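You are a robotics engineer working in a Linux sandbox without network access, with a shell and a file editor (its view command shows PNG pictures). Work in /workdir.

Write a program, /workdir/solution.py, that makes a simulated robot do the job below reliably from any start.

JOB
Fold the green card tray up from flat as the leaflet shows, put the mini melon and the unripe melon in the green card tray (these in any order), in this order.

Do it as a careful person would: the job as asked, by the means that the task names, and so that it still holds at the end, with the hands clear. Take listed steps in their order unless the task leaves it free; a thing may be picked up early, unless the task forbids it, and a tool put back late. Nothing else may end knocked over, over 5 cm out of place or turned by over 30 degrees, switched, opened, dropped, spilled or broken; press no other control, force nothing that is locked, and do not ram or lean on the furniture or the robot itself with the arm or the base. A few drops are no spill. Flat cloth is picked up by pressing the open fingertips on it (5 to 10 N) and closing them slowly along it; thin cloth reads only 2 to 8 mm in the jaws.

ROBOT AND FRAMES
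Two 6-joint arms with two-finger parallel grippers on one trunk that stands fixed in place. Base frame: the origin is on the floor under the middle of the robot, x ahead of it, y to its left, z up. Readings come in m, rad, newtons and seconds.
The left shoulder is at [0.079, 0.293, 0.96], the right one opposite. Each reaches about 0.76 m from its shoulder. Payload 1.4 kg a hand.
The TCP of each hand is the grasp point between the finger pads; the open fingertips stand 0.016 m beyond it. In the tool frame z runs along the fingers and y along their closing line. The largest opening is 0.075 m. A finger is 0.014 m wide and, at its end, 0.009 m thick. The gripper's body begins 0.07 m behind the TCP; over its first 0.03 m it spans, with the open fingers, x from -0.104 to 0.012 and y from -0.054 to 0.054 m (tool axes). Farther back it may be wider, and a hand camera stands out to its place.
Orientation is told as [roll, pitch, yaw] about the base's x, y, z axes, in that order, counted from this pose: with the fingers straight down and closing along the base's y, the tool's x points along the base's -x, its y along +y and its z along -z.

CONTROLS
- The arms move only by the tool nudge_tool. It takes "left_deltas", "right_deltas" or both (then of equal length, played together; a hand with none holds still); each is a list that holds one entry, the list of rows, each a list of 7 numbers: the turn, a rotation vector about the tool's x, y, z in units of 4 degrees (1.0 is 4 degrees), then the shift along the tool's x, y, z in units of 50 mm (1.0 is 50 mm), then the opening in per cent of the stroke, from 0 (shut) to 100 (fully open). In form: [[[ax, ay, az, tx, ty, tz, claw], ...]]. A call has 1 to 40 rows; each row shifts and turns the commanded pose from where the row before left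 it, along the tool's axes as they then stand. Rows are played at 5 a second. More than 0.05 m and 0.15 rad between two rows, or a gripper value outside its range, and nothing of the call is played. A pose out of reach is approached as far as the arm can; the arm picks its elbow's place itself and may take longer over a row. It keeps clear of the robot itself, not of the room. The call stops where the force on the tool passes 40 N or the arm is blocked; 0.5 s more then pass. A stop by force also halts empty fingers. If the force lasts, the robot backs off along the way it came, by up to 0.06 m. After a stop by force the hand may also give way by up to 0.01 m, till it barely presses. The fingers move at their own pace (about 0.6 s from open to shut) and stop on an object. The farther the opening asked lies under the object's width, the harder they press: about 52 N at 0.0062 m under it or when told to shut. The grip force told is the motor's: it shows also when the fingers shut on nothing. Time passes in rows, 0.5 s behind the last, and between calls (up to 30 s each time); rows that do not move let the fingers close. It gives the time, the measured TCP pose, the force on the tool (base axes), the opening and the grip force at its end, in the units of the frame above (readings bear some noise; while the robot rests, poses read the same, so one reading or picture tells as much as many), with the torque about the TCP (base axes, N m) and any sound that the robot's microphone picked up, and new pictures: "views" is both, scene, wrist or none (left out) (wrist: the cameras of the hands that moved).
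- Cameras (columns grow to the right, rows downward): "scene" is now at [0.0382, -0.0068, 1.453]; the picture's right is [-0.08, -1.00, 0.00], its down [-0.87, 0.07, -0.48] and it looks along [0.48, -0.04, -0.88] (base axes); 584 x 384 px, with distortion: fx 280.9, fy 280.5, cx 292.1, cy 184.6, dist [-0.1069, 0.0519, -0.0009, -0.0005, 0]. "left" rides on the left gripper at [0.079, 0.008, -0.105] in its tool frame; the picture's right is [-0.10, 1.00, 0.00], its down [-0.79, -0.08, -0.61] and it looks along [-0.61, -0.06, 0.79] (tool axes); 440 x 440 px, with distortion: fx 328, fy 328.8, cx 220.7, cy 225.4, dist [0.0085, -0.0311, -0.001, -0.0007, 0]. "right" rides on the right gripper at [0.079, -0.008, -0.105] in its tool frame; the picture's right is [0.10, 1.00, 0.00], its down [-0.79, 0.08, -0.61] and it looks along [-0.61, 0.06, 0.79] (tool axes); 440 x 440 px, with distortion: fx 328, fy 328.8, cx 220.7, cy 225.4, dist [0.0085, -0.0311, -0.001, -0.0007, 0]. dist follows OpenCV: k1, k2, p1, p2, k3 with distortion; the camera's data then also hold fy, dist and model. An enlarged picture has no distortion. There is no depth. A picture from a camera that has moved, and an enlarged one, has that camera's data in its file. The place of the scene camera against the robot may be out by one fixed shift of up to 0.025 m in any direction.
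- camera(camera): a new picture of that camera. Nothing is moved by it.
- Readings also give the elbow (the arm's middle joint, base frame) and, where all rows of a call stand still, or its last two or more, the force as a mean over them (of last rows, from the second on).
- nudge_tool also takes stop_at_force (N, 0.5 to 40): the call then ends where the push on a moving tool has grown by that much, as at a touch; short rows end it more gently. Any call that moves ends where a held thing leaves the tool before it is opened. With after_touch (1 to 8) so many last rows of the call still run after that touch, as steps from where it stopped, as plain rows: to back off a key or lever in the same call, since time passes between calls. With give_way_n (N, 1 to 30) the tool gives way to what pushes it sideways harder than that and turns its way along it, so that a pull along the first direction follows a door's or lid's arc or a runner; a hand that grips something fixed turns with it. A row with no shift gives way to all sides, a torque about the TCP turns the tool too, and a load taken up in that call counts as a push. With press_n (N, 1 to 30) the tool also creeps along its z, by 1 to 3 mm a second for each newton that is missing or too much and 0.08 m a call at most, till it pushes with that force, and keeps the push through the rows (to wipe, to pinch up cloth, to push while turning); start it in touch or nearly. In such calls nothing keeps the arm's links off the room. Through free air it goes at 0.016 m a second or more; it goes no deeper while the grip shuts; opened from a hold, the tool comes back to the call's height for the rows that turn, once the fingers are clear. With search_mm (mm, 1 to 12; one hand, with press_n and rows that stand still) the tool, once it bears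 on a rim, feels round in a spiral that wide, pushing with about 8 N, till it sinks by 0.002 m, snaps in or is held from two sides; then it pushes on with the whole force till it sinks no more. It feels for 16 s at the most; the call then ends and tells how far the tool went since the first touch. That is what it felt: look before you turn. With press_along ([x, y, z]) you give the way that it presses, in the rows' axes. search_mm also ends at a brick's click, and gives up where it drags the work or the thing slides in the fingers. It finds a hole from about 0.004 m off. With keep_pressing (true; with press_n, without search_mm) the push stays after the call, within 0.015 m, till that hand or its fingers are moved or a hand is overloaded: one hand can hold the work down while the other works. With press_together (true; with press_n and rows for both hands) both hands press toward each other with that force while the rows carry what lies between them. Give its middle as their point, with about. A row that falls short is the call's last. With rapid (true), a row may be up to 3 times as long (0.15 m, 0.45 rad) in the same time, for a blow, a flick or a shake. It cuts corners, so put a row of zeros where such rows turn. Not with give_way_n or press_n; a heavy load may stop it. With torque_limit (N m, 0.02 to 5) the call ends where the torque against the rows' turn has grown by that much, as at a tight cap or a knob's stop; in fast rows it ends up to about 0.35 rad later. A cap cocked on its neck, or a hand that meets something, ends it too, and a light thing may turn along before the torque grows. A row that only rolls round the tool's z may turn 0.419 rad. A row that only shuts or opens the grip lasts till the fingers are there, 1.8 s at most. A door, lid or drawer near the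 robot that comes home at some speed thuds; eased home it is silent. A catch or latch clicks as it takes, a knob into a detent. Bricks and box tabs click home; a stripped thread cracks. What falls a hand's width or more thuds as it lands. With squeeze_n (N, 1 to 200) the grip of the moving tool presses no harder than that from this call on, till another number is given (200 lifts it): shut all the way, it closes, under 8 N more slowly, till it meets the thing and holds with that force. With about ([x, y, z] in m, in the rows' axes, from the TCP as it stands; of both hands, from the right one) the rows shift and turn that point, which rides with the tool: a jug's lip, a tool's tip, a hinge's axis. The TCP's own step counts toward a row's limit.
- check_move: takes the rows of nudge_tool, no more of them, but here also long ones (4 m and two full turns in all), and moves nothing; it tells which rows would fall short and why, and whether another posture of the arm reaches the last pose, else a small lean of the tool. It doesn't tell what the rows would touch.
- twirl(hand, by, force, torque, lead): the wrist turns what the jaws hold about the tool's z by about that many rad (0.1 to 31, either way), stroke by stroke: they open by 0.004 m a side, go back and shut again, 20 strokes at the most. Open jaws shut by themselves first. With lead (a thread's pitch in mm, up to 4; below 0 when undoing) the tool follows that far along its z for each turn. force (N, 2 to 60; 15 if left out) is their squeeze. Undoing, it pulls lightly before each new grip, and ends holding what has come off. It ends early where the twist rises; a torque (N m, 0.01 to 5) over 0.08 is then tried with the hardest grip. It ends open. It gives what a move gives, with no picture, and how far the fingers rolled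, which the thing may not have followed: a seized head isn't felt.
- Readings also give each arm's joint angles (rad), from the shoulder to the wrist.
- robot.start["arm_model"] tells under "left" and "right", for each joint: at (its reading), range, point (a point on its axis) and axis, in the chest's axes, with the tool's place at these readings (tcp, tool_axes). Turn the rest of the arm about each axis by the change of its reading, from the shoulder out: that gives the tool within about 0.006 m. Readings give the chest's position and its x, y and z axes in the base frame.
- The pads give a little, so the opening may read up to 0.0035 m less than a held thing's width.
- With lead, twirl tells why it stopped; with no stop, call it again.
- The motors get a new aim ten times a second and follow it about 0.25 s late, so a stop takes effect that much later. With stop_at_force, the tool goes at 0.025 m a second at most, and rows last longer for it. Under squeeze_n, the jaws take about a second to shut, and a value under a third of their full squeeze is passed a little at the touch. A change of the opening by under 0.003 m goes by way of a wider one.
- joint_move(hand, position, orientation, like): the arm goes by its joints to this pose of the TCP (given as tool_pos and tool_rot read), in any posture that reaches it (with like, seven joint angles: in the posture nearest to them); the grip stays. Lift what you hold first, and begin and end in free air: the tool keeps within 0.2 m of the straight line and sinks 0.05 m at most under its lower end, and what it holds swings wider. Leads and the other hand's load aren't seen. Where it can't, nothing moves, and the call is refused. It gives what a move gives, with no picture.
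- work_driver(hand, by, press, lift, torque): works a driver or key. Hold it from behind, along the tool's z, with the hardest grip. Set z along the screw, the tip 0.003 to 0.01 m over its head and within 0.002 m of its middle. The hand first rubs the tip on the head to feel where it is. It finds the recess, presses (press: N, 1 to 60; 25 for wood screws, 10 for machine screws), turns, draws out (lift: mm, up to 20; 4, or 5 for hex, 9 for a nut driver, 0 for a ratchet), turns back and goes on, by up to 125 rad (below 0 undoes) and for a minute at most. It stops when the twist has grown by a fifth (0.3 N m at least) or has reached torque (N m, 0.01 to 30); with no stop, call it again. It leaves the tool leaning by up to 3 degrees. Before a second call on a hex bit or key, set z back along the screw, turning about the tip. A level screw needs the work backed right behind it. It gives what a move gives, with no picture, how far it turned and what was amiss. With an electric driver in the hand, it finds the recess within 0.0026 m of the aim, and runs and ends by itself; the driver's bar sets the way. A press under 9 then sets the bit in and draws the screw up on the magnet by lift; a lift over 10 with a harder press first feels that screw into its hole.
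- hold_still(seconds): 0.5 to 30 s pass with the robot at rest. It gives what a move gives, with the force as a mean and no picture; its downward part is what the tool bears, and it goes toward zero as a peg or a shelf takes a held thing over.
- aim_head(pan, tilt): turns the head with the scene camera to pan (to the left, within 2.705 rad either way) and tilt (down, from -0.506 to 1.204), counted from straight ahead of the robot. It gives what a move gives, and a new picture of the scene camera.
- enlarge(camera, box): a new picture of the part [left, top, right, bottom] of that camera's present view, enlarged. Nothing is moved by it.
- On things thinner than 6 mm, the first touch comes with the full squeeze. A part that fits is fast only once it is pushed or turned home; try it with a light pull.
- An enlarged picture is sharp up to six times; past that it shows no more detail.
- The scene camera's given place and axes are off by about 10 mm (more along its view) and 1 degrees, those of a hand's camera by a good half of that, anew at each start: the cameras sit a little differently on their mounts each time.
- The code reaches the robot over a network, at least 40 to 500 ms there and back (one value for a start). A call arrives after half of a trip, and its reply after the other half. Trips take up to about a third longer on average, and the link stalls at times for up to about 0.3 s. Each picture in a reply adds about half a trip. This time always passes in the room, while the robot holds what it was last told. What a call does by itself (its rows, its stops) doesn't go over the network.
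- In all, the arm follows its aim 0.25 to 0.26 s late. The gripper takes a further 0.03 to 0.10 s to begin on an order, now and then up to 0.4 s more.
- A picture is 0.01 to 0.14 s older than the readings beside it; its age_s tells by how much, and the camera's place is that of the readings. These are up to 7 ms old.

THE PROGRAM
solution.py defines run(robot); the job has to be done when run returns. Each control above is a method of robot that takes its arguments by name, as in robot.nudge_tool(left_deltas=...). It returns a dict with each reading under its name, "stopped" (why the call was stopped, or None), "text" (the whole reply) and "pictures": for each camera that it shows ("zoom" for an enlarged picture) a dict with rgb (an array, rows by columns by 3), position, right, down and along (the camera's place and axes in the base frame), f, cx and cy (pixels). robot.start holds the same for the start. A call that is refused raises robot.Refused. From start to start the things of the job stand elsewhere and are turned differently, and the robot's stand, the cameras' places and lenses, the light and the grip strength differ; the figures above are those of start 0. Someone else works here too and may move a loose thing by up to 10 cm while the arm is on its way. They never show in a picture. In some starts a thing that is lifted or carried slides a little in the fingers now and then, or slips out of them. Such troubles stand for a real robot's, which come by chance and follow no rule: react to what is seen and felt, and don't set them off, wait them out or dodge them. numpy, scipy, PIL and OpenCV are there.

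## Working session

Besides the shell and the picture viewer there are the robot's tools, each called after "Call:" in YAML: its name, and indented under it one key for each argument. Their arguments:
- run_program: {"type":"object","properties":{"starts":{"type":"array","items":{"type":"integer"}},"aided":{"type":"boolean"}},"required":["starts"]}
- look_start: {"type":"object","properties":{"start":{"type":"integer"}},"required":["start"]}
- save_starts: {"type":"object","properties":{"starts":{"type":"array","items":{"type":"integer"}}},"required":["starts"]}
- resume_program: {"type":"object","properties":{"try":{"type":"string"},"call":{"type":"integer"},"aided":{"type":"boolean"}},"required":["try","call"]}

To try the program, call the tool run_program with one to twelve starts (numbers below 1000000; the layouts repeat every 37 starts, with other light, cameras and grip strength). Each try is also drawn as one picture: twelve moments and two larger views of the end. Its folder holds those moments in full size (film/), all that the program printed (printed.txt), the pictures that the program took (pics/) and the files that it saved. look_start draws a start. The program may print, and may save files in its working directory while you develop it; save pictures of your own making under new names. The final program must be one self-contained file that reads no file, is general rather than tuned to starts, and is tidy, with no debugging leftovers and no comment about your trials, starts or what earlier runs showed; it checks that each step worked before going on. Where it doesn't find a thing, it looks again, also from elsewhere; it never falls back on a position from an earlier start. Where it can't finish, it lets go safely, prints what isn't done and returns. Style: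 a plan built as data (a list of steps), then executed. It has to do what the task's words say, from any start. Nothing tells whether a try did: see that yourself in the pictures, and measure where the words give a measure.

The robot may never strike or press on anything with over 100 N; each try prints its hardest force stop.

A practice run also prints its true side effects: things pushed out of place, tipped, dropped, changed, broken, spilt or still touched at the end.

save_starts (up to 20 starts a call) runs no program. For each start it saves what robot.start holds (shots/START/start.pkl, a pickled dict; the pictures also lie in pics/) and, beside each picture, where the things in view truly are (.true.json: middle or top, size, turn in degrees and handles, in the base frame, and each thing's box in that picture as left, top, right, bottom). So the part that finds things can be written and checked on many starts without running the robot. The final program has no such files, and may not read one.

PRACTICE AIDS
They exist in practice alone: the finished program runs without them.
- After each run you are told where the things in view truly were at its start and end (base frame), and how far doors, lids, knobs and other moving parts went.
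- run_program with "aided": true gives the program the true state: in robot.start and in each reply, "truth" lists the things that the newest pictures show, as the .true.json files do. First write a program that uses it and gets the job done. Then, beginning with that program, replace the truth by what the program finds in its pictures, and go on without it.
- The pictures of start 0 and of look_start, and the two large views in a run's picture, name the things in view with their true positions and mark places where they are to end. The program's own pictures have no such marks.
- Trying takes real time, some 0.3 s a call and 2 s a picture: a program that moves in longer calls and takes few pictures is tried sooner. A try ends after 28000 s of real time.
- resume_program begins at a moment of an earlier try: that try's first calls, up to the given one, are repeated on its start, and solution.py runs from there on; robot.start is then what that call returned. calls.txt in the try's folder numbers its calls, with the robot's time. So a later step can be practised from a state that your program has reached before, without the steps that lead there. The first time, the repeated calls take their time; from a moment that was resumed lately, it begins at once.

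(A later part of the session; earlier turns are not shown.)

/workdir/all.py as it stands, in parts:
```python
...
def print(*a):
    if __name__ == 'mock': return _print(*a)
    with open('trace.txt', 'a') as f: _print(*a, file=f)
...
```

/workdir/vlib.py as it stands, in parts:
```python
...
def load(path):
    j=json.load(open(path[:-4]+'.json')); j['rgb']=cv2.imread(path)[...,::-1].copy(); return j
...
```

```bash
cd /workdir && cat tr2.py; python3 tr2.py 051 41,48,51,21 'melon' | cut -c1-220 | head -230
```

```text
"""tr2.py RUN STARTS REGEX : the steps that match, shortened"""
import sys,re,subprocess
for line in subprocess.run(['python3','/workdir/tr.py',sys.argv[1],sys.argv[2]],capture_output=True,text=True).stdout.split('\n'):
    if line.startswith('---') or re.search(sys.argv[3],line.split(';')[0]):
        line=re.sub(r'; aim \w e\[[^]]*\]','',line); line=re.sub(r' e\[[^]]*\]','',line); line=re.sub(r'(SEE \w) \([^)]*\)',r'\1',line)
        if len(sys.argv)>4:
            for r in sys.argv[4:]: line=re.sub(r,'',line)
        print(line)
--- 41
#446 951s pick up mini melon; melons m [.744 -.115 .771] off [9 3 -1] 1 u [.729 -.016 .771] off [9 4 -1] -1; grasp r short 6 tilt 54 slope 16 skew 6; melons m [.754 -.116 .771] off [19 2 -1] 3 u [.736 -.012 .771] off [16
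#460 986s lay mini melon in tray; aim r E-++5 E+-+7; laid -1 r [40 -1 25] F[2 -3 6] w53.1; aim r E-++5 E+-+7; melons m [.402 -.015 .771] off [3 -1 1] 2 u [.728 -.016 .771] off [8 4 -1] -0
#476 1008s pick up unripe melon; melons m [.402 -.015 .771] off [3 -1 1] 2 u [.728 -.016 .771] off [8 4 -1] -0; grasp r short 10 tilt 60 slope 35 skew 7; melons u [.737 -.017 .771] off [17 3 -1] 3; grasp r short 10 tilt 
#495 1040s pick up mini melon; melons m [.402 -.015 .771] off [3 -1 1] 2 u [.732 -.013 .771] off [9 5 -1] 1
#496 1040s pick up unripe melon; melons m [.402 -.015 .771] off [3 -1 1] 3 u [.731 -.014 .772] off [8 4 -0] 0; grasp r short 10 tilt 60 slope 35 skew 6; melons u [.739 -.014 .772] off [16 4 -0] 4; grasp r short 14 tilt 6
#513 1068s pick up mini melon; melons m [.402 -.015 .771] off [3 -1 1] 2 u [.749 -.01 .771] off [8 4 -1] 1
#514 1068s pick up unripe melon; melons m [.402 -.015 .771] off [3 -1 1] 2 u [.749 -.01 .771] off [8 4 -1] 1; grasp r short 19 tilt 60 slope 39 skew 12; melons u [.757 -.009 .776] off [16 5 4] -1; rolled r [109 355 95] F
#520 1090s pick up unripe melon; melons m [.402 -.015 .771] off [3 -1 1] 3 u [.739 -.046 .771] off [8 4 -1] 1; grasp r short 10 tilt 60 slope 35 skew 3; melons m [.751 -.046 .772] off [352 -32 2] 83 u [.746 -.046 .771] o
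#529 1110s pick up mini melon; melons m [.402 -.015 .771] off [3 -1 1] 3 u [.739 -.046 .771] off [8 4 -1] 1
#531 1114s pick up unripe melon; melons m [.402 -.015 .771] off [3 -1 1] 2 u [.739 -.046 .771] off [8 4 -1] 1; grasp r short 10 tilt 60 slope 35 skew 4; melons m [.753 -.047 .771] off [354 -33 1] 82 u [.746 -.046 .771] o
#539 1131s pick up mini melon; melons m [.402 -.015 .771] off [3 -1 1] 3 u [.739 -.046 .771] off [8 4 -1] 2
#541 1134s pick up unripe melon; melons m [.402 -.015 .771] off [3 -1 1] 3 u [.739 -.046 .771] off [8 4 -1] 1; grasp r short 10 tilt 60 slope 35 skew 3; melons m [.747 -.047 .772] off [348 -33 2] 86 u [.746 -.046 .77 ] o
#549 1151s pick up mini melon; melons m [.402 -.015 .771] off [3 -1 1] 3 u [.739 -.046 .771] off [8 4 -1] 1
#551 1155s pick up unripe melon; melons m [.402 -.015 .771] off [3 -1 1] 2 u [.739 -.046 .771] off [8 4 -1] 1; grasp r short 10 tilt 60 slope 35 skew 3; melons m [.749 -.046 .772] off [350 -32 2] 86 u [.745 -.046 .771] o
--- 48
#480 938s pick up unripe melon; melons m [.803 -.218 .771] off [1 -3 -1] -0 u [.71 -.251 .771] off [1 -1 -1] 0; grasp r short 6 tilt 30 slope 29 skew 1; melons m [.803 -.22 .775] off [1 -5 3] -1 u [.712 -.252 .775] off [
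#494 985s lay unripe melon in tray; aim r E--+6 E-++9 E+-+5 O++4; laid -2 r [57 -12 20] F[-3 0 12] w54.3; aim r E--+6 E-++9 E+-+5 O++4; melons m [.803 -.217 .771] off [1 -2 -1] -0 u [.39 -.012 .772] off [5 2 2] -1
#511 1010s pick up mini melon; melons m [.803 -.217 .771] off [1 -2 -1] -0 u [.39 -.012 .772] off [5 2 2] -1; grasp r short 10 tilt 60 slope 60 skew 2; melons m [.804 -.218 .775] off [2 -3 3] 0; grasp r short 25 tilt 54 
#522 1028s lay mini melon in tray; STOP #523 stopped in row 5 (right hand): held thing left tool; commanded pose is now the; !! right hand was stopped: stopped in row 5 (right hand): held thing left tool; commanded pose 
#530 1038s pick up mini melon; melons u [.39 -.012 .772] off [5 2 2] -1; melons u [.384 -.008 .78 ] off [-1 6 10] -1; melons u [.389 -.02 .776] off [4 -6 6] -1; !! mini melon is not seen; aim l E--+6 E-++9 E+-+5 O++4
#551 1061s pick up mini melon; melons u [.39 -.012 .772] off [5 2 2] -1; melons u [.385 -.008 .78 ] off [0 6 10] -0; melons u [.39 -.019 .775] off [5 -5 5] 1; !! mini melon is not seen; aim l E--+6 E-++9 E+-+5 O++4
#573 1085s pick up mini melon; melons u [.39 -.012 .772] off [5 2 2] -1; melons u [.385 -.008 .78 ] off [-0 6 10] -0; melons u [.39 -.019 .775] off [5 -5 5] 0; !! mini melon is not seen; aim l E--+6 E-++9 E+-+5 O++4
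#595 1109s pick up mini melon; melons u [.39 -.012 .772] off [5 2 2] -1; melons u [.384 -.009 .779] off [-1 5 9] -1; melons u [.388 -.015 .777] off [3 -1 7] -0; !! mini melon is not seen; aim l E--+6 E-++9 E+-+5
#617 1133s pick up mini melon; melons u [.39 -.012 .772] off [5 2 2] -1; melons u [.385 -.009 .779] off [0 5 9] -0; melons u [.389 -.016 .777] off [4 -2 7] -1; !! mini melon is not seen; aim l E--+6 E-++9 E+-+5; Stopped:
--- 51
#631 1349s pick up mini melon; melons m [.726 -.004 .771] off [7 3 -1] -1 u [.778 .082 .771] off [9 3 -1] -2; grasp r short 6 tilt 60 slope 39 skew 14; melons m [.732 -.001 .774] off [13 6 2] -6 u [.796 .089 .775] off [2
#651 1385s pick up mini melon; melons m [.732 -.004 .771] off [7 3 -1] -1 u [.781 .084 .771] off [8 4 -1] -1; grasp r short 10 tilt 60 slope 48 skew 3; melons m [.736 -.003 .774] off [11 4 2] -4 u [.794 .088 .775] off [2
#668 1410s pick up mini melon; melons m [.741 -.001 .771] off [7 4 -1] -2 u [.788 .088 .771] off [8 4 -1] 2; grasp r short 14 tilt 57 slope 53 skew 5; melons m [.743 -.003 .776] off [9 2 4] -1 u [.801 .089 .77 ] off [21 
#675 1428s pick up mini melon; melons m [.611 -.294 .771] off [3 2 4] -2 u [.789 .088 .771] off [9 4 -1] 0; grasp r short 0 tilt 22 slope 9 skew 1; melons m [.61 -.297 .77 ] off [2 -1 3] -0; grasp r short 6 tilt 22 slope
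#687 1467s lay mini melon in tray; aim r E--+9 E-++5 E+--4; laid -3 r [41 -5 20] F[-3 3 5] w52.8; aim r E--+9 E-++5 E+--4; melons m [.382 .06 .772] off [3 -1 2] 4 u [.79 .088 .771] off [10 4 -1] -0
#703 1493s pick up unripe melon; melons m [.382 .06 .772] off [3 -1 2] 4 u [.79 .088 .771] off [10 4 -1] -0; !! no hand can reach unripe melon; aim l E--+9 E-++5 E+--4
#709 1496s pick up unripe melon; melons m [.382 .06 .772] off [3 -1 2] 4 u [.789 .088 .771] off [9 4 -1] 0; !! no hand can reach unripe melon; aim l E--+9 E-++5 E+--4
#715 1500s pick up unripe melon; melons m [.382 .06 .772] off [3 -1 2] 4 u [.789 .088 .771] off [9 4 -1] -0; !! no hand can reach unripe melon; aim l E--+9 E-++5 E+--5
#721 1504s pick up unripe melon; melons m [.382 .06 .772] off [3 -1 2] 4 u [.789 .088 .771] off [9 4 -1] -1; !! no hand can reach unripe melon; aim l E--+9 E-++5 E+--5
#727 1508s pick up unripe melon; melons m [.382 .06 .772] off [3 -1 2] 4 u [.789 .088 .771] off [9 4 -1] 1; !! no hand can reach unripe melon; aim l E--+9 E-++5 E+--5
#733 1512s pick up unripe melon; melons m [.382 .06 .772] off [3 -1 2] 4 u [.789 .088 .771] off [9 4 -1] 1; !! no hand can reach unripe melon; aim l E--+9 E-++5 E+--5; Stopped: could not pick up unripe melon Not done: pu
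--- 21
#614 1233s pick up mini melon; melons m [.684 -.075 .771] off [5 -4 -1] 2 u [.718 .018 .771] off [6 -5 -1] -1; grasp r short 6 tilt 42 slope 17 skew 1; melons m [.689 -.075 .774] off [10 -4 2] -2 u [.74 .024 .77 ] off [2
#628 1278s lay mini melon in tray; aim r s.67W off 10mm E-++6 I+-9; laid -1 r [-72 15 19] F[2 -4 9] w54.4; aim r s.67W off 9mm E-++6; melons m [.384 -.036 .772] off [4 -9 2] -2 u [.717 .022 .771] off [5 -4 -1] 0
#650 1303s pick up unripe melon; melons m [.384 -.036 .772] off [4 -9 2] -2 u [.717 .022 .771] off [5 -4 -1] 0; grasp l short 6 tilt 60 slope 31 skew 6; melons u [.734 .02 .771] off [22 -6 -1] -4; grasp l short 10 tilt 6
#658 1319s pick up unripe melon; melons m [.384 -.035 .772] off [4 -8 2] -2 u [.717 .022 .771] off [5 -4 -1] -0; grasp l short 6 tilt 60 slope 31 skew 6; melons u [.734 .02 .77 ] off [22 -6 -2] -4; grasp l short 10 tilt 
#667 1339s pick up unripe melon; melons m [.384 -.036 .772] off [4 -9 2] -2 u [.717 .022 .771] off [5 -4 -1] 0; grasp l short 6 tilt 60 slope 31 skew 6; melons u [.733 .02 .771] off [21 -6 -1] -3; grasp l short 10 tilt 6
#676 1359s pick up unripe melon; melons m [.384 -.036 .772] off [4 -9 2] -2 u [.717 .022 .771] off [5 -4 -1] 0; grasp l short 6 tilt 60 slope 31 skew 6; melons u [.732 .021 .771] off [20 -5 -1] -3; grasp l short 10 tilt 
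#685 1378s pick up unripe melon; melons m [.384 -.036 .772] off [4 -9 2] -2 u [.717 .022 .771] off [5 -4 -1] 0; grasp l short 6 tilt 60 slope 31 skew 6; melons u [.733 .021 .77 ] off [21 -5 -2] -4; grasp l short 10 tilt 
#694 1396s pick up unripe melon; melons m [.384 -.036 .772] off [4 -9 2] -1 u [.717 .022 .771] off [5 -4 -1] 0; grasp l short 6 tilt 60 slope 31 skew 6; melons u [.732 .021 .771] off [20 -5 -1] -2; grasp l short 6 tilt 6
#703 1415s pick up unripe melon; melons m [.384 -.035 .772] off [4 -8 2] -2 u [.718 .022 .771] off [6 -4 -1] -0; grasp l short 6 tilt 60 slope 31 skew 6; melons u [.733 .021 .77 ] off [21 -5 -2] -3; grasp l short 10 tilt
#712 1434s pick up unripe melon; melons m [.384 -.036 .772] off [4 -9 2] -1 u [.717 .022 .771] off [5 -4 -1] 0; grasp l short 6 tilt 60 slope 31 skew 6; melons u [.735 .02 .771] off [23 -6 -1] -5; grasp l short 10 tilt 6
#721 1451s pick up unripe melon; melons m [.384 -.035 .772] off [4 -8 2] -1 u [.717 .022 .771] off [5 -4 -1] 0; grasp l short 6 tilt 60 slope 31 skew 6; melons u [.732 .021 .771] off [20 -5 -1] -1; grasp l short 6 tilt 6
#730 1470s pick up unripe melon; melons m [.384 -.036 .772] off [4 -9 2] -1 u [.717 .022 .771] off [5 -4 -1] 0; grasp l short 6 tilt 60 slope 31 skew 6; melons u [.734 .022 .771] off [22 -4 -1] -2; grasp l short 10 tilt 
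#739 1488s pick up unripe melon; melons m [.384 -.036 .772] off [4 -9 2] -2 u [.717 .022 .771] off [5 -4 -1] -0; grasp l short 6 tilt 60 slope 31 skew 6; melons u [.733 .019 .771] off [21 -7 -1] -5; grasp l short 10 tilt
#748 1506s pick up unripe melon; melons m [.384 -.036 .772] off [4 -9 2] -2 u [.717 .022 .771] off [5 -4 -1] 0; grasp l short 6 tilt 60 slope 31 skew 6; melons u [.732 .02 .771] off [20 -6 -1] -2; grasp l short 6 tilt 60
#757 1526s pick up unripe melon; melons m [.384 -.035 .772] off [4 -8 2] -2 u [.717 .022 .771] off [5 -4 -1] -1; grasp l short 6 tilt 60 slope 31 skew 7; melons u [.732 .021 .77 ] off [20 -5 -2] -1; grasp l short 6 tilt 
#766 1546s pick up unripe melon; melons m [.384 -.036 .772] off [4 -9 2] -1 u [.717 .022 .771] off [5 -4 -1] 0; grasp l short 6 tilt 60 slope 31 skew 6; melons u [.732 .022 .77 ] off [20 -4 -2] -1; grasp l short 6 tilt 6
#775 1565s pick up unripe melon; melons m [.384 -.036 .772] off [4 -9 2] -2 u [.717 .022 .771] off [5 -4 -1] -0; grasp l short 6 tilt 60 slope 31 skew 7; melons u [.733 .021 .77 ] off [21 -5 -2] -3; grasp l short 10 tilt
#784 1583s pick up unripe melon; melons m [.384 -.036 .772] off [4 -9 2] -1 u [.717 .022 .771] off [5 -4 -1] -0; grasp l short 6 tilt 60 slope 31 skew 6; melons u [.733 .021 .771] off [21 -5 -1] -3; grasp l short 10 tilt
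#793 1602s pick up unripe melon; melons m [.384 -.036 .772] off [4 -9 2] -1 u [.717 .022 .771] off [5 -4 -1] 0; grasp l short 6 tilt 60 slope 31 skew 6; melons u [.732 .021 .771] off [20 -5 -1] -3; grasp l short 10 tilt 
#802 1621s pick up unripe melon; melons m [.384 -.035 .772] off [4 -8 2] -2 u [.717 .022 .771] off [5 -4 -1] 0; grasp l short 6 tilt 60 slope 31 skew 6; melons u [.734 .021 .77 ] off [22 -5 -2] -4; grasp l short 10 tilt 
#811 1639s pick up unripe melon; melons m [.384 -.036 .772] off [4 -9 2] -2 u [.717 .022 .771] off [5 -4 -1] 0; grasp l short 6 tilt 60 slope 31 skew 6; melons u [.734 .02 .77 ] off [22 -6 -2] -4; grasp l short 10 tilt 6
#818 1654s pick up unripe melon; melons m [.384 -.035 .772] off [4 -8 2] -1 u [.717 .022 .771] off [5 -4 -1] 0; grasp l short 6 tilt 60 slope 31 skew 6; melons u [.732 .021 .771] off [20 -5 -1] -2; grasp l short 6 tilt 6
#827 1673s pick up unripe melon; melons m [.384 -.036 .772] off [4 -9 2] -2 u [.717 .022 .771] off [5 -4 -1] 0; grasp l short 6 tilt 60 slope 31 skew 6; melons u [.734 .021 .771] off [22 -5 -1] -4; grasp l short 10 tilt 
#836 1691s pick up unripe melon; melons m [.384 -.035 .772] off [4 -8 2] -1 u [.717 .022 .771] off [5 -4 -1] -0; grasp l short 6 tilt 60 slope 31 skew 6; melons u [.732 .021 .77 ] off [20 -5 -2] -2; grasp l short 6 tilt 
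#845 1709s pick up unripe melon; melons m [.384 -.035 .772] off [4 -8 2] -1 u [.717 .022 .771] off [5 -4 -1] 0; grasp l short 6 tilt 60 slope 31 skew 6; melons u [.735 .02 .77 ] off [23 -6 -2] -6; grasp l short 10 tilt 6
#854 1727s pick up unripe melon; melons m [.384 -.035 .772] off [4 -8 2] -1 u [.717 .022 .771] off [5 -4 -1] 0; grasp l short 6 tilt 60 slope 31 skew 6; melons u [.733 .019 .771] off [21 -7 -1] -3; grasp l short 10 tilt 
```

```bash
cd /workdir && python3 tr2.py 051 41 'melon' 'melons m \[\.40[^u]*' | sed -n '2,9p' | cut -c1-1100; python3 tr2.py 051 21 'melon' 'melons m \[\.38[^u]*'| sed -n '2,4p' | cut -c1-1000;  python3 tr2.py 051 48 'melon' | sed -n '4,4p' | cut -c1-1000
```

```text
#446 951s pick up mini melon; melons m [.744 -.115 .771] off [9 3 -1] 1 u [.729 -.016 .771] off [9 4 -1] -1; grasp r short 6 tilt 54 slope 16 skew 6; melons m [.754 -.116 .771] off [19 2 -1] 3 u [.736 -.012 .771] off [16 8 -1] -3; grasp r short 6 tilt 57 slope 18 skew 8; stage 1 lag [0 1 -1] now [1 -3 -0] r [190 312 61] F[1 -7 1] w75.2; melons m [.754 -.115 .773] off [19 3 1] 8 u [.734 -.011 .774] off [14 9 2] 2; grasp r short 6 tilt 57 slope 18 skew 13; stage 2 lag [-1 -1 -3] now [0 1 -0] r [188 334 46] F[2 -7 2] w75.2; melons m [.751 -.117 .775] off [16 1 3] 8 u [.737 -.001 .775] off [17 19 3] 81; grasp r short 6 tilt 57 slope 18 skew 13; stage 3 lag [-1 -0 -2] now [2 -1 0] r [184 355 35] F[-2 1 1] w75.2; gripped r [186 354 33] F[1 -5 3] w53.6; risen r [186 351 100] F[-1 5 -2] w53.6
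#460 986s lay mini melon in tray; aim r E-++5 E+-+7; laid -1 r [40 -1 25] F[2 -3 6] w53.1; aim r E-++5 E+-+7; u [.728 -.016 .771] off [8 4 -1] -0
#476 1008s pick up unripe melon; u [.728 -.016 .771] off [8 4 -1] -0; grasp r short 10 tilt 60 slope 35 skew 7; melons u [.737 -.017 .771] off [17 3 -1] 3; grasp r short 10 tilt 60 slope 35 skew 11; stage 1 lag [1 0 -1] now [3 -1 -1] r [97 297 62] F[1 -7 2] w75.0; melons u [.735 -.018 .773] off [15 2 1] 5; grasp r short 10 tilt 60 slope 35 skew 12; stage 2 lag [-1 1 -3] now [-1 -0 1] r [88 314 49] F[4 -9 2] w75.0; melons m [.737 -.015 .774] off [338 -1 4] -78 u [.743 -.015 .774] off [23 5 2] -12; stage 3 lag [0 0 -3] now [7 -6 0] r [79 343 43] F[3 -9 5] w74.9; gripped r [83 342 38] F[-0 1 3] w53.7; STOP #487 stopped in row 4 (right hand): held thing left tool; commanded pose is now the; !! right hand was stopped: stopped in row 4 (right hand): held thing left tool; commanded pose is now measured one; aim l E-++4 E+-+7
#495 1040s pick up mini melon; u [.732 -.013 .771] off [9 5 -1] 1
#496 1040s pick up unripe melon; u [.731 -.014 .772] off [8 4 -0] 0; grasp r short 10 tilt 60 slope 35 skew 6; melons u [.739 -.014 .772] off [16 4 -0] 4; grasp r short 14 tilt 60 slope 35 skew 9; stage 1 lag [-0 1 -1] now [0 -2 -0] r [92 296 64] F[2 -5 1] w75.2; melons u [.745 -.013 .772] off [22 5 0] -8; grasp r short 14 tilt 60 slope 39 skew 9; stage 2 lag [-1 -1 -2] now [0 0 1] r [82 323 51] F[3 -7 2] w75.2; melons m [.735 -.009 .774] off [336 5 4] -12 u [.746 -.02 .774] off [17 -3 2] 6; stage 3 lag [-0 -0 -2] now [11 -12 0] r [74 355 52] F[1 -5 7] w74.9; !! fingers did not get round unripe melon; aim l E-++4 E+-+7
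#513 1068s pick up mini melon; u [.749 -.01 .771] off [8 4 -1] 1
#514 1068s pick up unripe melon; u [.749 -.01 .771] off [8 4 -1] 1; grasp r short 19 tilt 60 slope 39 skew 12; melons u [.757 -.009 .776] off [16 5 4] -1; rolled r [109 355 95] F[-0 4 -2] w.0; MOVED unripe melon has been rolled l [-358 -55 328] F[0 -1 0] w75.2
#520 1090s pick up unripe melon; u [.739 -.046 .771] off [8 4 -1] 1; grasp r short 10 tilt 60 slope 35 skew 3; melons m [.751 -.046 .772] off [352 -32 2] 83 u [.746 -.046 .771] off [15 4 -1] 2; stage 1 lag [2 2 1] now [2 -3 0] r [121 297 63] F[2 -8 2] w75.0; melons u [.743 -.046 .772] off [12 4 -0] 1; stage 2 lag [1 -0 -2] now [-0 1 -1] r [116 319 46] F[3 -9 3] w75.0; melons m [.749 -.047 .775] off [350 -33 5] 88; MOVED unripe melon is not where it was l [-358 -55 328] F[-1 1 -0] w75.2
#614 1233s pick up mini melon; melons m [.684 -.075 .771] off [5 -4 -1] 2 u [.718 .018 .771] off [6 -5 -1] -1; grasp r short 6 tilt 42 slope 17 skew 1; melons m [.689 -.075 .774] off [10 -4 2] -2 u [.74 .024 .77 ] off [28 1 -2] -7; grasp r short 6 tilt 48 slope 10 skew 4; stage 1 lag [2 3 -2] now [1 -5 -1] r [55 252 68] F[1 -6 1] w74.8; melons m [.695 -.075 .773] off [16 -4 1] 2 u [.732 .021 .776] off [20 -2 4] -3; grasp r short 0 tilt 51 slope 14 skew 0; stage 2 lag [-1 -1 -3] now [0 1 0] r [69 275 44] F[2 -8 1] w74.8; melons m [.693 -.07 .775] off [14 1 3] 23 u [.741 .024 .776] off [29 1 4] 4; grasp r short 0 tilt 49 slope 13 skew 8; stage 3 lag [-0 -0 -3] now [1 0 -0] r [69 296 28] F[1 -11 2] w74.8; gripped r [71 296 28] F[-1 6 2] w56.3; risen r [70 292 71] F[-0 1 -3] w56.0
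#628 1278s lay mini melon in tray; aim r s.67W off 10mm E-++6 I+-9; laid -1 r [-72 15 19] F[2 -4 9] w54.4; aim r s.67W off 9mm E-++6; u [.717 .022 .771] off [5 -4 -1] 0
#650 1303s pick up unripe melon; u [.717 .022 .771] off [5 -4 -1] 0; grasp l short 6 tilt 60 slope 31 skew 6; melons u [.734 .02 .771] off [22 -6 -1] -4; grasp l short 10 tilt 60 slope 31 skew 10; stage 1 lag [1 -0 -1] now [1 1 -1] l [-29 308 63] F[-4 -7 2] w74.7; melons u [.732 .019 .773] off [20 -7 1] -5; grasp l short 6 tilt 60 slope 20 skew 12; stage 2 lag [0 1 -2] now [1 1 -0] l [-9 323 48] F[-5 -6 2] w74.7; melons; MOVED unripe melon is not where it was l [-48 271 77] F[4 5 -2] w74.7
#511 1010s pick up mini melon; melons m [.803 -.217 .771] off [1 -2 -1] -0 u [.39 -.012 .772] off [5 2 2] -1; grasp r short 10 tilt 60 slope 60 skew 2; melons m [.804 -.218 .775] off [2 -3 3] 0; grasp r short 25 tilt 54 slope 53 skew 2; stage 1 lag [-2 1 -3] now [2 -0 1] r [223 385 79] F[2 -6 2] w73.3; melons m [.804 -.222 .776] off [2 -7 4] -1; grasp r short 25 tilt 54 slope 53 skew 2; stage 2 lag [-1 -0 -3] now [-0 -1 -1] r [224 408 63] F[2 -9 2] w73.3; melons m [.804 -.222 .775] off [2 -7 3] -0; grasp r short 25 tilt 54 slope 53 skew 2; stage 3 lag [-1 -0 -3] now [-1 -0 0] r [219 430 47] F[2 -8 2] w73.3; gripped r [220 430 42] F[-2 4 0] w5.1; risen r [221 427 85] F[-2 9 -4] w5.1
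```

```bash
cd /workdir && python3 tr2.py 051 51 'melon' | sed -n '2,4p' | cut -c1-1100; cat t12.py
```

```text
#631 1349s pick up mini melon; melons m [.726 -.004 .771] off [7 3 -1] -1 u [.778 .082 .771] off [9 3 -1] -2; grasp r short 6 tilt 60 slope 39 skew 14; melons m [.732 -.001 .774] off [13 6 2] -6 u [.796 .089 .775] off [27 10 3] -12; grasp r short 10 tilt 61 slope 32 skew 19; stage 1 lag [1 1 -1] now [0 -1 1] r [142 291 68] F[1 -3 0] w75.1; melons m [.731 -.001 .776] off [12 6 4] 43 u [.803 .087 .777] off [34 8 5] -27; grasp r short 10 tilt 60 slope 25 skew 12; stage 2 lag [2 -0 -3] now [0 1 -2] r [143 316 54] F[3 -9 2] w75.1; melons m [.734 -.001 .775] off [15 6 3] -2 u [.805 .094 .779] off [36 15 7] -29; grasp r short 10 tilt 61 slope 32 skew 16; stage 3 lag [-0 0 -2] now [16 -13 2] r [139 350 61] F[2 -10 12] w74.8; !! fingers did not get round mini melon; aim l E--+9 E-++5 E+--4
#651 1385s pick up mini melon; melons m [.732 -.004 .771] off [7 3 -1] -1 u [.781 .084 .771] off [8 4 -1] -1; grasp r short 10 tilt 60 slope 48 skew 3; melons m [.736 -.003 .774] off [11 4 2] -4 u [.794 .088 .775] off [21 8 3] -4; grasp r short 14 tilt 60 slope 39 skew 16; stage 1 lag [1 1 -4] now [1 0 -2] r [149 295 69] F[1 -7 2] w75.2; melons m [.74 -.005 .774] off [15 2 2] -5 u [.804 .09 .775] off [31 10 3] -17; grasp r short 14 tilt 60 slope 39 skew 16; stage 2 lag [-1 1 -3] now [1 -1 0] r [147 320 57] F[3 -7 2] w75.2; melons m [.739 -.004 .775] off [14 3 3] -2 u [.799 .089 .777] off [26 9 5] -19; grasp r short 14 tilt 60 slope 39 skew 14; stage 3 lag [-1 0 -4] now [7 -9 0] r [140 349 53] F[2 -8 4] w75.1; !! fingers did not get round mini melon; aim l E--+9 E-++5 E+--4
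#668 1410s pick up mini melon; melons m [.741 -.001 .771] off [7 4 -1] -2 u [.788 .088 .771] off [8 4 -1] 2; grasp r short 14 tilt 57 slope 53 skew 5; melons m [.743 -.003 .776] off [9 2 4] -1 u [.801 .089 .77 ] off [21 5 -2] -4; rolled l [182 329 73] F[1 1 -3] w.0; MOVED mini melon has been rolled l [124 314 99] F[3 7 -2] w75.0
from vlib import *

rows=[]
for n in range(37):
    T=things(n)
    for k in MELONS:
        m=Melon(np.array(T[k]['centre']),np.radians(T[k]['yaw'])); d=(m.centre-ARM_BASE['right'])[:2]; r=length(d)
        if r>.66:
            a=np.degrees(np.arccos(abs(heading(m.yaw)[:2]@d/r)))
            c,p=plan_alone([('right',melon_grasp(m,'right',s)) for s in (0,.004,.008,.011,.014,.017,.02,.025)],[Ground(m.centre[2]-.032)])
            if p is None: rows.append((r,f'{n} {k[0]} r {r:.3f} ang {a:.0f} NONE {m.centre}')); continue
            rows.append((r,f"{n} {k[0]} {m.centre[:2]} r {r:.3f} ang {a:.0f} short {p.path[-1].short*1e3:.0f} tilt {np.degrees(np.arccos(-p.R[2,2])):.0f} slope {np.degrees(np.arcsin(abs(p.R[2,1]))):.0f} skew {np.degrees(np.arcsin(abs(p.R[:,1]@heading(m.yaw)))):.0f}"))
for r,s in sorted(rows)[::-1]: print(s)
```

```bash
cd /workdir && cat vlib.py | head -40; python3 t12.py; python3 - <<'E'
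import json
for n in (4,11,14,21,13):
    import glob
    for f in glob.glob(f'/workdir/shots/{n}/pics/*scene*.true.json'):
        d=json.load(open(f))
        for t in (d if isinstance(d,list) else d.get('things',d)):
            if 'tray' not in t['name']: print(n,{k:v for k,v in t.items() if k!='box'})
E
```

```text
import sys, glob, json, pickle, time, types
src=''.join(open(f).read() for f in sorted(glob.glob('/workdir/src/*.py')))+open('/workdir/dev.py').read()
G={'__name__':'mock'}; sys.modules['mock']=types.ModuleType('mock'); exec(compile(src,'all.py','exec'),G); open('/workdir/all.py','w').write(src)
globals().update({k:v for k,v in G.items() if not k.startswith('__') and k!='print'})
def load(path):
    j=json.load(open(path[:-4]+'.json')); j['rgb']=cv2.imread(path)[...,::-1].copy(); return j
def things(n): return {t['name'].replace('green card tray ',''):t for c in('scene','left','right') for t in json.load(open(f'/workdir/shots/{n}/pics/000_{c}.true.json'))['things']}
def start(n): return pickle.load(open(f'/workdir/shots/{n}/start.pkl','rb'))
def picture_of(view):
    g=view.ratios[...,2]; r=g-view.ratios[...,0]; b=r-view.ratios[...,1]
    return np.clip(np.exp(np.dstack([b,g,r]))-6,0,255).astype('u1')
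def overlay(view,tray,scale=1,text=''):
    im=cv2.resize(picture_of(view),None,fx=scale,fy=scale)
    ch,px,nr,sc=MODEL.borders(tray,view); off,hid=border_offsets(view,px,nr,sc,.006)
    for p,o,h in zip(px,off,hid):
        c=(0,255,255) if abs(o)<.0015 else (255,128,0) if h else (0,0,255)
        cv2.circle(im,tuple((((p+.5)*scale-.5)*8).astype(int)),10,c,-1,cv2.LINE_AA,3)
    cv2.putText(im,text,(4,16),0,.5,(255,255,255),1); return im
def montage(ims,cols,out='/workdir/v/a.png'):
    H=max(i.shape[0] for i in ims); W=max(i.shape[1] for i in ims); ims=[np.pad(i,((0,H-i.shape[0]),(0,W-i.shape[1]),(0,0))) for i in ims]
    ims+=[ims[0]*0]*(-len(ims)%cols); cv2.imwrite(out,np.vstack([np.hstack(ims[i:i+cols]) for i in range(0,len(ims),cols)]))
def pose_of(r,arm): return Pose(np.array(r[arm+'_tool_pos']),Rotation.from_euler('xyz',r[arm+'_tool_rot']).as_matrix()@TOOL_DOWN,r[arm+'_gripper_width'])
def log_of(run):
    L=[]
    for p in sorted(glob.glob(f'/workdir/runs/{run}/log*.pkl')):
        f=open(p,'rb')
        while True:
            try: L.append(pickle.load(f))
            except Exception: break
    return L
def decode(p): return {**p,'rgb':cv2.imdecode(np.frombuffer(p['rgb'],'u1'),1)}
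def shots_of(run,L=None):
    """call number -> (camera, picture, reply)"""
    return {it[1]:(it[3]['camera'],it[5],it[4]) for it in L or log_of(run) if it[0]=='call' and it[5]}
def show(run,ns,cols=4,scale=1):
    S=shots_of(run); ims=[]
    for n in ns:
        im=cv2.resize(decode(S[n][1])['rgb'][...,::-1],None,fx=scale,fy=scale,interpolation=cv2.INTER_AREA).copy(); cv2.putText(im,f'{n} {S[n][0]}',(4,16),0,.5,(255,255,255),1); ims.append(im)
    return ims
def balls_of(r): return np.vstack([arm_balls(a,np.delete(r[a+'_joint angles'],2),r[a+'_gripper_width']) for a in ARMS])
14 u r 0.804 ang 57 NONE [0.769 0.079 0.772]
11 m [ 0.802 -0.215] r 0.747 ang 76 short 20 tilt 54 slope 50 skew 10
34 u [ 0.752 -0.062] r 0.732 ang 42 short 11 tilt 60 slope 39 skew 5
18 m [ 0.756 -0.081] r 0.730 ang 14 short 11 tilt 60 slope 35 skew 8
21 u [0.712 0.023] r 0.728 ang 44 short 8 tilt 61 slope 32 skew 7
0 m [ 0.764 -0.124] r 0.726 ang 88 short 17 tilt 49 slope 49 skew 3
14 m [ 0.719 -0.007] r 0.721 ang 53 short 8 tilt 57 slope 35 skew 14
29 m [ 0.77  -0.179] r 0.720 ang 55 short 8 tilt 57 slope 35 skew 16
4 u [ 0.72 -0.02] r 0.717 ang 14 short 8 tilt 60 slope 31 skew 2
17 m [ 0.769 -0.203] r 0.716 ang 61 short 8 tilt 56 slope 35 skew 11
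5 m [ 0.726 -0.048] r 0.712 ang 77 short 14 tilt 45 slope 44 skew 3
33 u [ 0.755 -0.153] r 0.710 ang 46 short 8 tilt 54 slope 31 skew 9
18 u [ 0.76 -0.18] r 0.710 ang 7 short 4 tilt 57 slope 18 skew 5
7 m [ 0.755 -0.154] r 0.710 ang 11 short 4 tilt 57 slope 18 skew 1
7 u [ 0.719 -0.062] r 0.701 ang 3 short 4 tilt 54 slope 16 skew 9
4 m [ 0.735 -0.118] r 0.699 ang 6 short 4 tilt 54 slope 16 skew 6
28 u [ 0.738 -0.15 ] r 0.694 ang 3 short 8 tilt 51 slope 14 skew 8
28 m [ 0.751 -0.248] r 0.693 ang 5 short 8 tilt 51 slope 14 skew 7
27 u [ 0.723 -0.113] r 0.689 ang 20 short 4 tilt 51 slope 14 skew 8
24 m [ 0.743 -0.227] r 0.687 ang 64 short 8 tilt 48 slope 32 skew 3
12 m [ 0.695 -0.039] r 0.687 ang 8 short 4 tilt 51 slope 14 skew 4
35 u [ 0.744 -0.258] r 0.685 ang 76 short 11 tilt 41 slope 40 skew 3
15 u [ 0.739 -0.233] r 0.682 ang 75 short 11 tilt 36 slope 35 skew 2
25 u [ 0.69  -0.045] r 0.680 ang 30 short 4 tilt 49 slope 13 skew 6
12 u [ 0.717 -0.135] r 0.677 ang 0 short 4 tilt 48 slope 0 skew 0
22 m [ 0.706 -0.117] r 0.671 ang 30 short 4 tilt 49 slope 13 skew 6
34 m [ 0.666 -0.013] r 0.671 ang 36 short 4 tilt 46 slope 10 skew 11
27 m [ 0.666 -0.032] r 0.663 ang 12 short 0 tilt 46 slope 2 skew 0
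21 m [ 0.679 -0.071] r 0.660 ang 38 short 4 tilt 48 slope 10 skew 2
4 {'name': 'mini melon', 'centre': [0.735, -0.118, 0.772], 'size': [0.079, 0.054, 0.054], 'yaw': 9.0, 'tilt': 1, 'foot_top_z': [0.744, 0.799]}
4 {'name': 'unripe melon', 'centre': [0.72, -0.02, 0.772], 'size': [0.079, 0.054, 0.054], 'yaw': -171.0, 'tilt': 1, 'foot_top_z': [0.744, 0.799]}
4 {'name': 'leaflet', 'centre': [0.632, 0.322, 0.873], 'size': [0.42, 0.193, 0.265], 'yaw': -44.0, 'tilt': 0, 'foot_top_z': [0.74, 1.005]}
11 {'name': 'mini melon', 'centre': [0.802, -0.215, 0.772], 'size': [0.079, 0.054, 0.054], 'yaw': 111.0, 'tilt': 1, 'foot_top_z': [0.744, 0.799]}
11 {'name': 'unripe melon', 'centre': [0.709, -0.25, 0.772], 'size': [0.079, 0.054, 0.054], 'yaw': -69.0, 'tilt': 1, 'foot_top_z': [0.744, 0.799]}
11 {'name': 'leaflet', 'centre': [0.55, 0.432, 0.873], 'size': [0.42, 0.193, 0.265], 'yaw': -43.0, 'tilt': 0, 'foot_top_z': [0.74, 1.005]}
14 {'name': 'mini melon', 'centre': [0.719, -0.007, 0.772], 'size': [0.079, 0.054, 0.054], 'yaw': -29.0, 'tilt': 1, 'foot_top_z': [0.744, 0.799]}
14 {'name': 'unripe melon', 'centre': [0.769, 0.079, 0.772], 'size': [0.079, 0.054, 0.054], 'yaw': 151.0, 'tilt': 1, 'foot_top_z': [0.744, 0.799]}
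14 {'name': 'leaflet', 'centre': [0.539, 0.374, 0.873], 'size': [0.42, 0.193, 0.265], 'yaw': -47.0, 'tilt': 0, 'foot_top_z': [0.74, 1.005]}
21 {'name': 'mini melon', 'centre': [0.679, -0.071, 0.772], 'size': [0.079, 0.054, 0.054], 'yaw': -18.0, 'tilt': 1, 'foot_top_z': [0.744, 0.799]}
21 {'name': 'unripe melon', 'centre': [0.712, 0.023, 0.772], 'size': [0.079, 0.054, 0.054], 'yaw': 162.0, 'tilt': 1, 'foot_top_z': [0.744, 0.799]}
21 {'name': 'leaflet', 'centre': [0.526, 0.331, 0.873], 'size': [0.42, 0.193, 0.265], 'yaw': -36.0, 'tilt': 0, 'foot_top_z': [0.74, 1.005]}
13 {'name': 'mini melon', 'centre': [0.548, -0.157, 0.772], 'size': [0.079, 0.054, 0.054], 'yaw': -2.0, 'tilt': 1, 'foot_top_z': [0.744, 0.799]}
13 {'name': 'unripe melon', 'centre': [0.553, -0.058, 0.772], 'size': [0.079, 0.054, 0.054], 'yaw': 178.0, 'tilt': 1, 'foot_top_z': [0.744, 0.799]}
13 {'name': 'leaflet', 'centre': [0.479, 0.338, 0.873], 'size': [0.42, 0.193, 0.265], 'yaw': -45.0, 'tilt': 0, 'foot_top_z': [0.74, 1.005]}
```

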